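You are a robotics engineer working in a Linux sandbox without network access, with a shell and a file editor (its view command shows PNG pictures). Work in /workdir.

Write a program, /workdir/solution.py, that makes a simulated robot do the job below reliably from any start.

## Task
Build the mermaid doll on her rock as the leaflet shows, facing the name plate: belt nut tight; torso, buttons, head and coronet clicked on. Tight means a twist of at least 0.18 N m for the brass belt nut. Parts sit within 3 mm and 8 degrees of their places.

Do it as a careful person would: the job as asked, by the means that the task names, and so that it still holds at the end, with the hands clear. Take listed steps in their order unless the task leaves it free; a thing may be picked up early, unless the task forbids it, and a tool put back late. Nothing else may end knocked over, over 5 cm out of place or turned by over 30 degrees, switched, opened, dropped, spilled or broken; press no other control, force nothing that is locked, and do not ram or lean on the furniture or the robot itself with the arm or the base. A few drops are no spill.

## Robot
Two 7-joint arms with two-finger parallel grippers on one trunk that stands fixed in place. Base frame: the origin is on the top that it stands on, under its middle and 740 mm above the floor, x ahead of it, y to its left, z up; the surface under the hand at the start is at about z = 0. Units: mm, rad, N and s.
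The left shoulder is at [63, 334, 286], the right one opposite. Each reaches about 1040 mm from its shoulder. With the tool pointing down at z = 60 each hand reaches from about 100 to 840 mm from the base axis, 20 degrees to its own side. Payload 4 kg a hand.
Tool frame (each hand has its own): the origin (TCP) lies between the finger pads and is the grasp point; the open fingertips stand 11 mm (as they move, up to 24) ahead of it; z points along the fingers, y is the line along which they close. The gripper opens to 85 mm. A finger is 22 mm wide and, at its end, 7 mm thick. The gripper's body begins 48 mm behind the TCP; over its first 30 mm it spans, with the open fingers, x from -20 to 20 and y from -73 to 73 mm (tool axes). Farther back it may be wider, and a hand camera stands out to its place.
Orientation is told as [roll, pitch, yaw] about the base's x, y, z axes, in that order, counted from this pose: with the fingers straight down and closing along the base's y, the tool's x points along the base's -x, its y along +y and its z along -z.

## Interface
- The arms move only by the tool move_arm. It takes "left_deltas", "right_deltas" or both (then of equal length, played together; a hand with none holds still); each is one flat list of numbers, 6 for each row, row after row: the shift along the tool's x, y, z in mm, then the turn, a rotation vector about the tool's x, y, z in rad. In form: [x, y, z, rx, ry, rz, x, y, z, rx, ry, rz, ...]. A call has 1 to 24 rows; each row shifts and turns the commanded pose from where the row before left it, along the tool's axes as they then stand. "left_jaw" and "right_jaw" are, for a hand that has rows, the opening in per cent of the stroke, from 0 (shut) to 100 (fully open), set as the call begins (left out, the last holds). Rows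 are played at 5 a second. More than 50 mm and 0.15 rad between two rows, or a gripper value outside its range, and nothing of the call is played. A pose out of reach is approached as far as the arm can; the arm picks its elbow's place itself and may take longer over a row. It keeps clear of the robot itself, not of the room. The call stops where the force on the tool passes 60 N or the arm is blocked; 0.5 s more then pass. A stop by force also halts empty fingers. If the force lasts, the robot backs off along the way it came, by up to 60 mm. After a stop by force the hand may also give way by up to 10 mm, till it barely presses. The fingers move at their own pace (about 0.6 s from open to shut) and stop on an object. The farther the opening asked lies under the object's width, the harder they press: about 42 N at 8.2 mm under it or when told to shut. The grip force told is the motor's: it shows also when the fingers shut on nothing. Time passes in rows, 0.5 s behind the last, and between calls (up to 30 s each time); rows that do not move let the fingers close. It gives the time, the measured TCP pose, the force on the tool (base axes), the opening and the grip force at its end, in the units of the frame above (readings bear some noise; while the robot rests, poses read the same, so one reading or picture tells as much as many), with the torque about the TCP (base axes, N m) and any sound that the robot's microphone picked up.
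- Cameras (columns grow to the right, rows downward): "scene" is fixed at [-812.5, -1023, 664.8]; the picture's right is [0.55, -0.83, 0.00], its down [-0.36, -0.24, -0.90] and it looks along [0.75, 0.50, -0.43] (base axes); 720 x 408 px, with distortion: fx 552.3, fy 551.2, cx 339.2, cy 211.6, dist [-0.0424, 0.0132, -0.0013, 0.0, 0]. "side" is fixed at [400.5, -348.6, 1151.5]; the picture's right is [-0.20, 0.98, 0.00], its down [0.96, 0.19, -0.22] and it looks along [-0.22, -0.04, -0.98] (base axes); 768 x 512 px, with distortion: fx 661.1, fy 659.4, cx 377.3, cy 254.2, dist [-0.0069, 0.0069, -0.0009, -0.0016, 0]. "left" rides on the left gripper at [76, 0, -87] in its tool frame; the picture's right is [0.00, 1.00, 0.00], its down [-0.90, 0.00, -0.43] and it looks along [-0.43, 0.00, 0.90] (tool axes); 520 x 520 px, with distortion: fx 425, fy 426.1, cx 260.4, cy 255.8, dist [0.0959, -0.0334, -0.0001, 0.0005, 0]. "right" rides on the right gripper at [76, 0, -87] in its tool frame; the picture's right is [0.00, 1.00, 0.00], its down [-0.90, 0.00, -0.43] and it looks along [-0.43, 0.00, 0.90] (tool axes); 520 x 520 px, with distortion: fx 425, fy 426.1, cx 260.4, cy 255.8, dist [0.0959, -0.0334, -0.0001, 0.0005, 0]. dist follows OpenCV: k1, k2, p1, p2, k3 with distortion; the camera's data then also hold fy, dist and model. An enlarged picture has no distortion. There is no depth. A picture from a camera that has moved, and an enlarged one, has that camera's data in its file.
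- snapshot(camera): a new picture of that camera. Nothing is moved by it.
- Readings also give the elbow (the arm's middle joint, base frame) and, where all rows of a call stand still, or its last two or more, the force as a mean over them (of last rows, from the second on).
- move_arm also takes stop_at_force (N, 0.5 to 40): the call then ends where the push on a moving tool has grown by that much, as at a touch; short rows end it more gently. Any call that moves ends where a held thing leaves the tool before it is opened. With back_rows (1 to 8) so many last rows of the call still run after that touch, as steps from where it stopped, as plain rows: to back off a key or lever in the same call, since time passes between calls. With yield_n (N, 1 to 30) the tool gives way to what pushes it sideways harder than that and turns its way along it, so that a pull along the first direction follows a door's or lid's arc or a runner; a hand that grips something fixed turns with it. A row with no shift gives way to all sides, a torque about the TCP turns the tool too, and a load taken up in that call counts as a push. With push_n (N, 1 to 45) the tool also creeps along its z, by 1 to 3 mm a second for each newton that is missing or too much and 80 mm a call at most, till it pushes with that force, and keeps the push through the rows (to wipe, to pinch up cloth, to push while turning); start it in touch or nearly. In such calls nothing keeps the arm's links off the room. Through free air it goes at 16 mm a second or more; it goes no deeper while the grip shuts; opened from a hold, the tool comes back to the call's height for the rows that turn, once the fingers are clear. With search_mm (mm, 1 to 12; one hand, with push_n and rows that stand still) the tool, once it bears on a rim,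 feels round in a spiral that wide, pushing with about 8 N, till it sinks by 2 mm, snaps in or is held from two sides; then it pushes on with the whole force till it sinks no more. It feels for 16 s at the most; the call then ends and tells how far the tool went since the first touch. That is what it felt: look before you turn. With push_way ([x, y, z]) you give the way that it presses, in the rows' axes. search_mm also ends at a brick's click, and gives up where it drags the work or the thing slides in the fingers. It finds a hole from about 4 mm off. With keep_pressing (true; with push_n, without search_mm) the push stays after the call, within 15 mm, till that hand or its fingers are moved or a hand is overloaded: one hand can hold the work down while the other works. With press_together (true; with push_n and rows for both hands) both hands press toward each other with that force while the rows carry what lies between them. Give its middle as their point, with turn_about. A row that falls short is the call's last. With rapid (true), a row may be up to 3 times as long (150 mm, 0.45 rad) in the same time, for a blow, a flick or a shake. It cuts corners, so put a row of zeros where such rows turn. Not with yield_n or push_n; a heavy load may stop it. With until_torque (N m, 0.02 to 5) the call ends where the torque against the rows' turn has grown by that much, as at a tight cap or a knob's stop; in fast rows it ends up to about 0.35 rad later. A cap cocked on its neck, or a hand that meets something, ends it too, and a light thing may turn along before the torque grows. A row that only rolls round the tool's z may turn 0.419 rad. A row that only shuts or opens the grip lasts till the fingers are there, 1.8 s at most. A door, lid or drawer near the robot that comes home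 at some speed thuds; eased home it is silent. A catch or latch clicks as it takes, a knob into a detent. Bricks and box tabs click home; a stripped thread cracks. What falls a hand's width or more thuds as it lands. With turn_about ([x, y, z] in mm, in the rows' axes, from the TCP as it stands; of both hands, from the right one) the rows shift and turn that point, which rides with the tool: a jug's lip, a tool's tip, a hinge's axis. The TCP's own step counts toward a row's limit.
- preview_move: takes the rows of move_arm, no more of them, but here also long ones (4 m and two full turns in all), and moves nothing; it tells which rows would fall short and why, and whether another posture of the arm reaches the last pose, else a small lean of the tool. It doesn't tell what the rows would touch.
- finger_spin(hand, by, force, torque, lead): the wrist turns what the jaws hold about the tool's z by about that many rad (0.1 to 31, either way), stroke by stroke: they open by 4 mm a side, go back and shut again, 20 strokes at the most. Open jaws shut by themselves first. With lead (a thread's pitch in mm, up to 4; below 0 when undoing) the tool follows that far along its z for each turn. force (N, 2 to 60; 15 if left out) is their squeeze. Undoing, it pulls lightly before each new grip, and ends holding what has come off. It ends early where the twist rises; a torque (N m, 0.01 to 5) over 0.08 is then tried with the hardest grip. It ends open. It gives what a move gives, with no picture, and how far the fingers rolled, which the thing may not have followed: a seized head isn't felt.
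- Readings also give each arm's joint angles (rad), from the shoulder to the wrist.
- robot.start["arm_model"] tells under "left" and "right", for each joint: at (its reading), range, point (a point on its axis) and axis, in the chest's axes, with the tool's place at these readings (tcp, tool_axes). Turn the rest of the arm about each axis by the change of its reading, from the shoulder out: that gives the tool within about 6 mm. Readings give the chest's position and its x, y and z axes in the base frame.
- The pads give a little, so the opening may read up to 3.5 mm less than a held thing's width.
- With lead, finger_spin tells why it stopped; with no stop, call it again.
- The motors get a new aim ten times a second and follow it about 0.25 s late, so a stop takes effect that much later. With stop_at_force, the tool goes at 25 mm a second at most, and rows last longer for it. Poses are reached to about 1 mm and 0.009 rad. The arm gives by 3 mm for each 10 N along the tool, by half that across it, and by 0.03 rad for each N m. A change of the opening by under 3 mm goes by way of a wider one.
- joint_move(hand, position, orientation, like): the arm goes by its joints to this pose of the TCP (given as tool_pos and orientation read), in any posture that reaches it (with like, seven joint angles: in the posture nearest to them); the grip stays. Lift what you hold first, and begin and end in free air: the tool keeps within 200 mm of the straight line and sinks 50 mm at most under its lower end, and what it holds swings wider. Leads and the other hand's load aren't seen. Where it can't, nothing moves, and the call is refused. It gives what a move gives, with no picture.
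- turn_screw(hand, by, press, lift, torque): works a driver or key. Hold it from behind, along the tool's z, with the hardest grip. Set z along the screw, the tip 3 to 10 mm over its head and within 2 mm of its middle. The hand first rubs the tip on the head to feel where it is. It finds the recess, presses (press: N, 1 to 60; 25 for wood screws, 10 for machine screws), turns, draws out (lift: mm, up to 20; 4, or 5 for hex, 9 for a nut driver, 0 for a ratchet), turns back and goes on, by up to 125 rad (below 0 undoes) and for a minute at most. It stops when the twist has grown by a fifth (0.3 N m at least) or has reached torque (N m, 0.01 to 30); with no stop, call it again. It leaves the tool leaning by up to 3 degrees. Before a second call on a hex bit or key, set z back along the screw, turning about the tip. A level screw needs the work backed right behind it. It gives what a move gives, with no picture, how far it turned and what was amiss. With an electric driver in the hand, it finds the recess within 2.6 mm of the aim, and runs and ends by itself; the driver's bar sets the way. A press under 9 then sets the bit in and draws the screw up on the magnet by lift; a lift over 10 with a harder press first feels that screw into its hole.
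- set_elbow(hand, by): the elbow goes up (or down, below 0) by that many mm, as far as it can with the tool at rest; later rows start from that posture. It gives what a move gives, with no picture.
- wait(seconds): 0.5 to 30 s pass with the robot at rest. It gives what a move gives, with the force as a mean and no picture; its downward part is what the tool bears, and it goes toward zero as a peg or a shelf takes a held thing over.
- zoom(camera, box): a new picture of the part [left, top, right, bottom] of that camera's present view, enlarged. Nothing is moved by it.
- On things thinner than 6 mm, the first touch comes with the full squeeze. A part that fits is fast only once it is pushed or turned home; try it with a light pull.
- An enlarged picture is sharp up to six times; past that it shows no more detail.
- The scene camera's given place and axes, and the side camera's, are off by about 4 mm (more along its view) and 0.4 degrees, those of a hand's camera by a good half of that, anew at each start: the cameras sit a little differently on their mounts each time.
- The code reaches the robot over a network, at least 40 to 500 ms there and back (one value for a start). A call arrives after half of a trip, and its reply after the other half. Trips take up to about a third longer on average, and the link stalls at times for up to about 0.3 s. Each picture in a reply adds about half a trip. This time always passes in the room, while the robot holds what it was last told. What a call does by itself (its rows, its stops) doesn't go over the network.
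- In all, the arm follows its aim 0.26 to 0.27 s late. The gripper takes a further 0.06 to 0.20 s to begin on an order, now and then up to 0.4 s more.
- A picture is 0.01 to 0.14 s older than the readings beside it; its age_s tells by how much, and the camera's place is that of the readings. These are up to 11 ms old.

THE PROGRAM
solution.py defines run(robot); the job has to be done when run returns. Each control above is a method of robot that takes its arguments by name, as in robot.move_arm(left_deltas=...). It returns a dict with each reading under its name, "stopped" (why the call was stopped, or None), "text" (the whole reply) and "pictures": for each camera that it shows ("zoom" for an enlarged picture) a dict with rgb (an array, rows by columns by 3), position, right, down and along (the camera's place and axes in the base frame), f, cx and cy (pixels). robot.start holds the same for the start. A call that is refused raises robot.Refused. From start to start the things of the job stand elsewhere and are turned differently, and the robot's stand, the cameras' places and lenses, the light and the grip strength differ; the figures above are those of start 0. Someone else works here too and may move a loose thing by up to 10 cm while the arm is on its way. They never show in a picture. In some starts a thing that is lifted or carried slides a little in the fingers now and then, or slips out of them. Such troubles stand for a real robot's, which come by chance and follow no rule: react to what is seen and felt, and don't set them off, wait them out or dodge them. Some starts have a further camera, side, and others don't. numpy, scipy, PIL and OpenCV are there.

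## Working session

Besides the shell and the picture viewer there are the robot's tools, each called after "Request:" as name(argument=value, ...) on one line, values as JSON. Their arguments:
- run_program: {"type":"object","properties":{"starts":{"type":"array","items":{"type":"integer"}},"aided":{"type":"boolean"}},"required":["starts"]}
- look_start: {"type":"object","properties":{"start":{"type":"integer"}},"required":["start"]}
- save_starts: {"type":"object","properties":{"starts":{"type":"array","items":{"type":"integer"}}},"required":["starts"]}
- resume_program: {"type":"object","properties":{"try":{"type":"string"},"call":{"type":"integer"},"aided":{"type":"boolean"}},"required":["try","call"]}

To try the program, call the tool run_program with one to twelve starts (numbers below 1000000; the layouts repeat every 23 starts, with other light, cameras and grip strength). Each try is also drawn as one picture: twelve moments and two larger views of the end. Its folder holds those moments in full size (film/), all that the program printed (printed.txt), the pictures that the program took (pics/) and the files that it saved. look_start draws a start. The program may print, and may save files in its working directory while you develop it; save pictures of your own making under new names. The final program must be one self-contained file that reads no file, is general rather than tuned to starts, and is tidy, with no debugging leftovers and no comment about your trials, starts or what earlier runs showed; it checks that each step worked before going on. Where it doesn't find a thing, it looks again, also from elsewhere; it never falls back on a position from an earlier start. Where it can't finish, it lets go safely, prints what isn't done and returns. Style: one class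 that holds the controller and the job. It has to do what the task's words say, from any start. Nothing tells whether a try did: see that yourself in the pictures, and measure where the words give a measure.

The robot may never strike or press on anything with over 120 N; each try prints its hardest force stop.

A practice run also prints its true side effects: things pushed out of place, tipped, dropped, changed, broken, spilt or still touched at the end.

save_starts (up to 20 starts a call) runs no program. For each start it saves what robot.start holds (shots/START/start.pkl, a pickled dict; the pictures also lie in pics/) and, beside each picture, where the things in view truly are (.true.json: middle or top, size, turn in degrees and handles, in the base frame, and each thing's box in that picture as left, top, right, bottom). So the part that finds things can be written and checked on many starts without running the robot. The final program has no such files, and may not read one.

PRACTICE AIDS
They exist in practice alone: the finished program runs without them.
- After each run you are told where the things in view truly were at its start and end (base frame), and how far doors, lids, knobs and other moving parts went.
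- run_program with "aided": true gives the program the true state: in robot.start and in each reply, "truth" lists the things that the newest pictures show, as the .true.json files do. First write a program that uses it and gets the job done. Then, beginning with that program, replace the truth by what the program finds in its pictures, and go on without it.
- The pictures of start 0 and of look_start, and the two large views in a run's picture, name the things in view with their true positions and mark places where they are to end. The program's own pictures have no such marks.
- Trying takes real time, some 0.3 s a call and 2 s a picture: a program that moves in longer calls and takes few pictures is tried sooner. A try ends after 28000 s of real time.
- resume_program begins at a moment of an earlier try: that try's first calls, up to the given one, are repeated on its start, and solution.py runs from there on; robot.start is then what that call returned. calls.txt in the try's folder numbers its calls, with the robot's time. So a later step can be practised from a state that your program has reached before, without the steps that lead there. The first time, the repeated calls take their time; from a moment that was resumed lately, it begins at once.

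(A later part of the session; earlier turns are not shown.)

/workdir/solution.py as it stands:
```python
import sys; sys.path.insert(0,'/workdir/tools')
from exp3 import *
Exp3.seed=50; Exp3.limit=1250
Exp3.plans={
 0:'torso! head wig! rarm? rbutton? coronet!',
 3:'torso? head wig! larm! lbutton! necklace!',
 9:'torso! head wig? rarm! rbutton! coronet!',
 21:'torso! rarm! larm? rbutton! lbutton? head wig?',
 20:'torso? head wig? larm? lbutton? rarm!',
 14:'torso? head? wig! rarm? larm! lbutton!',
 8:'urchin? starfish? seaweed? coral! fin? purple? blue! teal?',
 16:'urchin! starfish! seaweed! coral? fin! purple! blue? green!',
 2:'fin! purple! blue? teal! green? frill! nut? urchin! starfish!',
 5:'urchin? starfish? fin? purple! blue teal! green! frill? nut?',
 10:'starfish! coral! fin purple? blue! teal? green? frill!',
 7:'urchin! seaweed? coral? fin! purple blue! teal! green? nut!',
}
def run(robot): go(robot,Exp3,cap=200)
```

```bash
cd /workdir; ls; ls src; wc -l src/*; cat build.py
```

```text
__pycache__
build.py
dev.py
fallback_028.py
grid.py
lc
ld
le
lg
lib.py
mer.py
pics
runs
shots
solution.py
src
src_ctx10
src_ctx11
src_ctx12
src_ctx5
src_ctx8
src_ctx9
start0
tools
00_head.py
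01_robot.py
02_colours.py
03_shapes.py
04_parts.py
05_class.py
10_geometry.py
20_fit.py
25_look.py
30_room.py
40_moves.py
50_plan.py
60_find.py
70_job.py
    24 src/00_head.py
     9 src/01_robot.py
    16 src/02_colours.py
    67 src/03_shapes.py
    65 src/04_parts.py
    44 src/05_class.py
   119 src/10_geometry.py
   205 src/20_fit.py
   111 src/25_look.py
   100 src/30_room.py
   210 src/40_moves.py
   254 src/50_plan.py
   329 src/60_find.py
   518 src/70_job.py
  2071 total
import glob,sys
src=''.join(open(f).read() for f in sorted(glob.glob('/workdir/src/[0-9]*.py')))
open('/workdir/mer.py','w').write(src)
if len(sys.argv)>1: open('/workdir/solution.py','w').write(src)
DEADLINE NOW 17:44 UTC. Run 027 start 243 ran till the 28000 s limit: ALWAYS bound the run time
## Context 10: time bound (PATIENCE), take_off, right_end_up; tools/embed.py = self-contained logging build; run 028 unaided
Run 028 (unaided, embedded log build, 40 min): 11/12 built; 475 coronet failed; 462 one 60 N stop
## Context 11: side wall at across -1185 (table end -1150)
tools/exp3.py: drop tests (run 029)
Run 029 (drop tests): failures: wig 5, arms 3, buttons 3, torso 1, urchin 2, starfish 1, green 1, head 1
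```

```bash
cd /workdir; cat src/60_find.py
```

```text
    # ------------------------------------------------------------------ finding things

    def turns(self, name, step):
        period = PARTS[name].period if name in PARTS else 180 if name == "boulder" else 360
        return range(0, period or 1, step)

    def rests(self, name):
        """The poses in which a part can lie on a level surface."""
        centre, period = self.weight_centre(name), 0 if name == "head" else PARTS[name].period
        points = np.vstack([piece["points"] for piece in self.shapes[name] if piece["colour"] not in FACE])
        hull = ConvexHull(points - centre)
        rim, found = hull.points[hull.vertices], [] if name in HANGING else [np.eye(4)]
        rocking = np.array([self.frame(yaw=turn, pitch=5)[:3, 2] for turn in range(0, 360, 45)])
        for *down, offset in sorted(hull.equations.tolist(), key=lambda plane: -plane[3]):
            spin = 90 - np.degrees(np.arctan2(down[1], down[0]))
            lie = self.frame(roll=-np.degrees(np.arccos(np.clip(-down[2], -1, 1)))) @ self.frame(yaw=spin)
            if (self.carry(lie, rim) @ rocking.T).min(0).max() < offset + 0.12:
                lie = lie @ self.frame(yaw=self.wrap(spin, period or 1e-3) - spin)
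                if all(max((other @ turn)[2, :3] @ lie[2, :3] for turn in self.spins(name)) < 0.9 for other in found):
                    found.append(self.shifted(lie, -self.carry(lie, centre) - UP * offset))
        return found

    def guesses(self, name, point, rest):
        """A thing at a point, lying in one way, at each turn."""
        turns = self.turns(name, 12) if abs(rest[2, 2]) > 0.99 else range(0, 360, 12)
        return [self.frame(*point, turn) @ rest for turn in turns]

    def level(self, point):
        """The height of the rock's top, the tray or the table under a point."""
        rock, tray = (np.abs(self.carry(np.linalg.inv(self.poses[name]), point)[:2] - middle) / size
                      if name in self.poses else np.full(2, np.inf)
                      for name, middle, size in (("rock", 0, (101, 77)), ("tray", -5, (103, 123))))
        return 28.0 if np.hypot(*rock) < 1 else 8.0 if tray.max() < 1 else 0.0

    def along_sight(self, view, point, rise):
        """The shift by which a point gets higher and yet stays where it is in a view."""
        way = view["pose"][:3, 3] - point
        return way * rise / way[2]

    def stands_out(self, name, colour):
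        """Whether a part can't be mistaken for a thing of this colour."""
        if colour not in COLOURS:
            return False
        hue, strength = COLOURS[colour][:2]
        return self.mismatch(strength * self.frame(yaw=hue)[:2, 0], self.shapes[name][0]["colour"]) > 4.5

    def level_behind(self, view, point):
        """The height of the surface that a view shows behind a point: a low part, the rock, the tray or the table."""
        pixel = self.project(view, point[None])
        depth = self.first_hits(view, pixel, self.company(view, "rock", "tray"))[0][0]
        height = view["pose"][2, 3] + min(depth, 1e4) * self.rays(view, pixel)[0, 2]
        if 0 < height < 45:
            return height
        return next(level for level in (28, 8, 0) if level <= self.level(point + self.along_sight(view, point, level)))

    def spot(self, view, name, rests=None):
        """Guesses, the best first, of where a thing stands, or lies in one of these ways, in a picture from above."""
        under = self.on_level(view, view["centre"] - [0, 30], 0)
        guesses = [guess for rest in rests or [np.eye(4)] for guess in self.guesses(name, under, rest)]
        known, found = self.company(view, *(("rock", "tray") if rests else ())), []
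        for match in self.matches(view, self.shapes[name], guesses, np.inf, 30 if rests else 5, (), 20 * bool(rests)):
            place = self.middle(name, match.pose)
            pixels = self.project(view, self.carry(match.pose, self.clouds[name][::7]))
            shown = ((pixels > 0) & (pixels < PICTURE)).all(1) & (self.first_hits(view, pixels, view["hand"])[1] < 0)
            behind = self.first_hits(view, self.project(view, place[None]), known)[2][0]
            taken = name in PARTS and behind and not (rests and self.stands_out(name, behind))
            far = self.room is not None and np.linalg.norm(place - self.room[:3, 3]) > (700 if rests else 560)
            barred = self.room_gap(place[None], not rests or name in ON_TRAY) < -20
            if match.score > 0.15 and shown.mean() > 0.8 and not (taken or far or barred):
                away = np.linalg.norm(place[:2] - self.missing[name][:2, 3]) if name in self.missing else np.inf
                found.append((-match.score - 0.2 * np.exp(-away / 100), len(found), match.pose))
        return [pose for _, _, pose in sorted(found)[:5 if name in PALE else 3]]

    def faced(self, view, pose, span, otherwise):
        """A head's pose, turned on its axis by up to span so that its face lies where it is seen, if it is seen."""
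        face, skull = ([piece for piece in self.shapes["head"] if (piece["colour"] in FACE) == kind]
                       for kind in (True, False))
        others = self.company(view, "head") + [(skull, pose)]
        match = self.best(self.fit([view], face, pose @ self.frame(yaw=turn), (0.2, 0.2, 0.2, 0, 0, 8), 2, others)
                          for turn in range(-span, span + 1, 12))
        turn = self.yaw_of(np.linalg.inv(pose) @ match.pose)
        return pose @ self.frame(yaw=turn) if match.score > SEEN else otherwise

    def shades(self, view, points):
        """The logarithm of the brightness at a grid of points."""
        grey = np.log(cv2.GaussianBlur(view["rgb"].mean(-1), (0, 0), 1.5) + 0.03)
        pixels = self.project(view, points).astype(np.float32)
        return cv2.remap(grey, pixels, None, cv2.INTER_LINEAR, borderMode=cv2.BORDER_REPLICATE)

    def rib_area(self, view, pose):
        """How many square mm of thin dark lines are seen on the fin's lobes."""
        along, across = np.mgrid[-32:32:0.25, -17:17:0.25]
        inside, area = np.hypot(along / 30.5, across / 15.1) < 0.85, 0
        for side in (1, -1):
            lobe = pose @ self.frame(21 * side, -41.9, 7, -60 * side)
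            shades = self.shades(view, self.carry(lobe, np.stack([along, across, 0 * along], -1)))
            area += (cv2.morphologyEx(shades, cv2.MORPH_BLACKHAT, np.ones((9, 9)))[inside] > 0.15).sum() / 16
        return area

    def shows_underside(self, view, name, pose):
        """Whether the end that is the top at this pose shows a part's hole, the frill's flutes or a ribless fin."""
        if name == "fin":
            return self.rib_area(view, pose) < 8
        radii, turn = np.arange(17, 23) if name == "frill" else np.arange(0, 7, 0.5), np.radians(np.arange(0, 360, 2))
        rings = np.stack([np.outer(radii, of(turn)) for of in (np.cos, np.sin, np.zeros_like)], -1)
        shades = self.shades(view, self.carry(self.flipped(name, pose), rings))
        if name == "frill":
            return np.linalg.norm(np.fft.rfft(shades.mean(0))[28:70]) > 1.08
        return np.percentile(shades[-3:], 10) - shades[:-3].min() > 0.45

    def right_end_up(self, view, name, pose):
        """This pose or the flipped one, for the parts whose ends differ in their faces rather than their outlines."""
        sight = view["pose"][:3, 3] - self.middle(name, pose)
        facing = pose[:3, 2] @ sight / np.linalg.norm(sight)
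        telling = ("urchin", "button", "frill", "fin") if name in self.taken else ("urchin", "button")
        if abs(facing) > 0.6 and PARTS[name].shape in telling:
            pose = pose if facing > 0 else self.flipped(name, pose)
            return self.flipped(name, pose) if self.shows_underside(view, name, pose) else pose
        return pose

    def examine(self, hand, name, guess, doubt, turns):
        """Measure a thing that is within doubt (mm) of a guess, turned by about one of the turns."""
        view = self.close_up(hand, self.carry(guess, self.clouds[name]), doubt + 5)
        shape, others = self.shapes[name], self.company(view, name)
        starts = [match.pose for match in self.matches(view, shape, [self.turned(guess, turn) for turn in turns],
                                                       doubt, 3, others)] if doubt > 4 else []
        lean = 3 if guess[2, 3] > 50 or self.lean_of(guess) > 1 else 0
        spread = (3, 3, 0.2 * lean, lean, lean, 6 if len(self.turns(name, 1)) > 1 or self.is_tipped(guess) else 0)
        reach = max(3, np.ptp(self.clouds[name], axis=0).max() / 20)
        near, *rest = (self.fit([view], shape, start, spread, reach, others, self.frame(*self.middle(name, start)))
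                       for start in [guess] + starts)
        match = self.best([near] + [other for other in rest if other.score > near.score + 0.03])
        if name in PARTS and name in self.missing and doubt > 4:
            match = match._replace(pose=self.right_end_up(view, name, match.pose))
            if name == "head" and not self.is_tipped(guess):
                match = match._replace(pose=self.faced(view, match.pose, 180, self.turned(match.pose, 140)))
        return match, view

    def fit_lying(self, views, name, start, others):
        """Fit a part that may lie in any way; it counts less where it is hidden, has no room or was missed before."""
        match = self.fit(views, self.shapes[name], start, (4, 4, 4 if views[1:] else 1, 7, 7, 7), 3 + len(views[1:]),
                         others, self.frame(*self.middle(name, start)))
        points = self.carry(match.pose, self.clouds[name][::5])
        depths = self.first_hits(views[0], self.project(views[0], points), others)[0]
        shown = (depths > self.carry(views[0]["inverse"], points)[:, 2] - 3).mean()
        missed = sum(np.linalg.norm(points.mean(0) - place) < 20 for place in self.blanks)
        barred = self.room_gap(points.mean(0)[None], False) < -12
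        return match._replace(score=match.score * min(shown / 0.6, 1) - 0.05 * missed - 0.15 * barred)

    def tipped_further(self, name, pose, lean):
        """A part's pose, tipped about its middle by so much toward each side."""
        middle = self.frame(*self.carry(pose, self.clouds[name].mean(0)))
        count = int(np.ceil((22 if name == "head" else 16) * np.sin(np.radians(lean))))
        axes = [self.frame(yaw=360 * k / count)[:3, 0] @ (pose[:3, :3].T if name == "head" else np.eye(3))
                for k in range(count)]
        return [middle @ self.twist(np.r_[0, 0, 0, np.radians(lean) * axis]) @ np.linalg.inv(middle) @ pose
                for axis in axes]

    def recognise_lying(self, hand, view, name):
        """Find a part that may have fallen, from above and then from the side as well."""
        rests, found, enough = self.rests(name), [], SEEN * (1.3 if name in ("necklace", "coronet") else 1)
        for guess in self.spot(view, name, rests):
            point = self.middle(name, guess)
            level = self.level_behind(view, point)
            shift = self.along_sight(view, point, level)
            top = self.close_up(hand, self.carry(guess, self.clouds[name]) + shift, 20)
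            others = self.company(top)
            for rest in rests:
                starts = self.guesses(name, np.r_[(point + shift)[:2], level], rest)
                found += [(self.fit_lying([top], name, start.pose, others), top)
                          for start in self.matches(top, self.shapes[name], starts, 25, 2, others)]
        found.sort(key=lambda each: -each[0].score)
        if not found or found[0][0].score < 0.8 * enough:
            return
        first, top = found[0]
        hand = self.go_and_see(hand, self.middle(name, first.pose), 230, (15, 0, 28, -12), name)
        views = [top, self.close_up(hand, self.carry(first.pose, self.clouds[name]), 20)]
        others = self.company(views[1])
        starts = [self.shifted(match.pose, self.along_sight(top, self.middle(name, match.pose), rise))
                  for match in [match for match, seen in found if seen is top][:6] for rise in (0, 9)]
        match = self.best(self.fit_lying(views, name, start, others) for start in starts)
        leaning = self.best(self.fit_lying(views, name, start, others)
                            for lean in range(16, 180 if name == "head" else 40, 16)
                            for start in self.tipped_further(name, match.pose, lean))
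        match = leaning if leaning.score > match.score + 0.02 else match
        if match.score > enough:
            self.poses[name] = self.settled(views, name, match.pose)

    def settled(self, views, name, pose):
        """How a part lies whose outline fits this pose; where its ends look alike, as it was last known to."""
        likely = self.missing[name][:3, 2] if name in self.taken and name != "necklace" else UP
        if name in ("frill", "nut", "necklace") and pose[:3, 2] @ likely < 0:
            pose = self.flipped(name, pose)
        for view in views[::-1]:
            pose = self.right_end_up(view, name, pose)
        if pose[2, 2] < 0:
            return self.flipped(name, self.levelled(name, self.flipped(name, pose)))
        return self.levelled(name, pose)

    def levelled(self, name, pose):
        """A part's pose, set flat on the level under it if it is nearly so."""
        x, y, z = self.middle(name, pose) - self.middle(name, self.frame(yaw=self.yaw_of(pose)))
        level = self.level([x, y, z])
        stands = self.lean_of(pose) < (25 if name == "urchin" else TIPPED) and abs(z - level) < 4.5
        return self.frame(x, y, level, self.yaw_of(pose)) if stands else pose

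    def recognise_rock(self, hand, view):
        """Find the rock by its outline, and tell its front from its back by the pins and what stands on it."""
        before = self.missing.get("rock", np.eye(4))
        doll = {name: self.missing[name] for name in self.mounted}
        shape = self.merged(before, dict(doll, rock=before))
        for guess in self.spot(view, "boulder"):
            rough, close = self.examine(hand, "boulder", guess, 20, (-8, -4, 0, 4, 8))
            match = self.best(self.fit([close], shape, self.turned(rough.pose, back + turn), (3, 3, 0, 0, 0, 3), 5,
                                       self.company(close)) for back in (0, 180) for turn in (-5, 0, 5))
            if match.score > SEEN:
                self.poses["rock"] = match.pose
                self.poses.update({name: match.pose @ np.linalg.inv(before) @ pose for name, pose in doll.items()})
                return

    def recognise_tray(self, hand, view):
        """Find the tray by its outline and what is still on it, and with it those parts."""
        names = [name for name in ON_TRAY if name not in self.taken]
        layout = {name: self.frame(*ON_TRAY[name]) for name in names}
        shape = self.merged(np.eye(4), dict(layout, tray=np.eye(4)))
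        middle = self.frame(*self.middle("tray", np.eye(4))[:2])
        before = self.missing.get("tray")
        for guess in [before] * (before is not None) + self.spot(view, "tray"):
            rough, close = self.examine(hand, "tray", guess, 20, (-8, -4, 0, 4, 8))
            starts = [rough.pose @ middle @ self.frame(yaw=turn) @ np.linalg.inv(middle) for turn in (0, 90, 180, 270)]
            match = self.best(self.fit([close], shape, start, (3, 3, 0, 0, 0, 2), 6) for start in [guess] + starts)
            if match.score > 0.9 * SEEN:
                self.poses["tray"] = match.pose
                if before is None or np.linalg.norm(match.pose - before) > 5:
                    self.poses.update({name: match.pose @ pose for name, pose in layout.items()})
                return

    def recognise(self, hand, view, name):
        if name == "rock":
            return self.recognise_rock(hand, view)
        if name == "tray":
            return self.recognise_tray(hand, view)
        if name in HANGING and "tray" in self.poses:
            guesses, turns = [self.poses["tray"] @ self.frame(*ON_TRAY[name])], (0, -12, 12)
        else:
            guesses, turns = [] if name in self.missing else self.spot(view, name), self.turns(name, 12)
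        for guess in guesses:
            match, _ = self.examine(hand, name, guess, 16, turns)
            if match.score > SEEN:
                self.poses[name] = match.pose
                return
        if name in self.missing:
            self.recognise_lying(hand, view, name)

    def stations(self, names):
        """Places to look down on: where these things were last seen, round the rock, and along the table."""
        for name in names:
            if name in self.missing and name not in self.poses:
                yield self.missing[name][:2, 3], 420
        if self.room is not None:
            for across, back in ((-260, 0), (210, 0), (-280, 140), (-280, -130), (-120, -160), (120, -160), (280, 80),
                                 (380, -150), (-520, -100)):
                yield self.carry(self.room, [across, back, 0])[:2], 520
        for x, y in itertools.product((280, 400, 160), (20, -350, 350)):
            yield (x, y), 520

    def search(self, *names):
        """Look down from one place after another until all these things are found."""
        for place, distance in self.stations(names):
            point = np.r_[place, 0]
            hand = min(HANDS, key=lambda hand: np.linalg.norm(point - SHOULDER[hand]) + 200 * (hand != self.hand))
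            try:
                self.go_and_see(hand, point, distance, (-25, -10))
            except Setback:
                continue
            view = self.snapshot(self.hand)
            for name in names:
                if name not in self.poses:
                    self.recognise(self.hand, view, name)
            if all(name in self.poses for name in names):
                return
        raise Setback("not found: %s" % ", ".join(name for name in names if name not in self.poses))

    def lose(self, *names):
        self.missing.update({name: self.poses.pop(name) for name in names if name in self.poses})
        if "rock" not in names:
            self.mounted = [name for name in self.mounted if name not in names]

    def calibrate(self, hand):
        """Find how a camera sits on its mount from four views of the rock, or of parts within the hand's reach."""
        for name in [name for name in ("rock", *PARTS) if name in self.poses]:
            point = self.middle(name, self.poses[name])
            stands = [pose for cost, _, pose in self.viewpoints(hand, point, 320, (0, -25)) if cost < 3]
            rolls = np.array([self.posture(hand, pose)[6] for pose in stands])
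            if len(stands) > 12 and np.ptp(rolls) > 3.5:
                break
        else:
            return
        pose, views = self.poses[name], []
        group = {name: pose} if name == "rock" else {
            other: at for other, at in self.poses.items() if other in PARTS and np.linalg.norm(at - pose) < 150}
        shape = self.merged(pose, group)
        self.use(hand)
        for roll in np.linspace(rolls.min(), rolls.max(), 4):
            self.travel(hand, stands[np.abs(rolls - roll).argmin()], STROKE)
            views.append(self.close_up(hand, self.carry(pose, np.vstack([piece["points"] for piece in shape])), 12))
        mount = self.mount[hand]
        for reach, turns in ((14, (0,)), (5, (-5, 0, 5, 175, 180, 185) if name == "rock" else (0,)), (2, (0,))):
            match = self.best(self.fit(views, shape, self.turned(pose, turn), (4, 4, 0, 0, 0, 3), reach,
                                       camera=(3, 3, 3, 0.2, 0.2, 0.2)) for turn in turns)
            pose, mount = match.pose, mount @ match.mount
            views = [dict(view, pose=view["pose"] @ match.mount) for view in views]
        if match.score < SEEN:
            self.lose(*group)
            raise Setback("the %s camera could not be calibrated" % hand)
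        self.mount[hand] = mount
        if name == "rock":
            self.poses[name] = pose

    def survey(self):
        """Find the rock, the tray and the loose parts, and calibrate both cameras."""
        if "rock" not in self.poses:
            self.search("rock")
        first = self.hand
        self.calibrate(first)
        self.room = self.poses["rock"]
        self.search("tray", *(name for name in PARTS if name not in ON_TRAY))
        self.calibrate("right" if first == "left" else "left")
```

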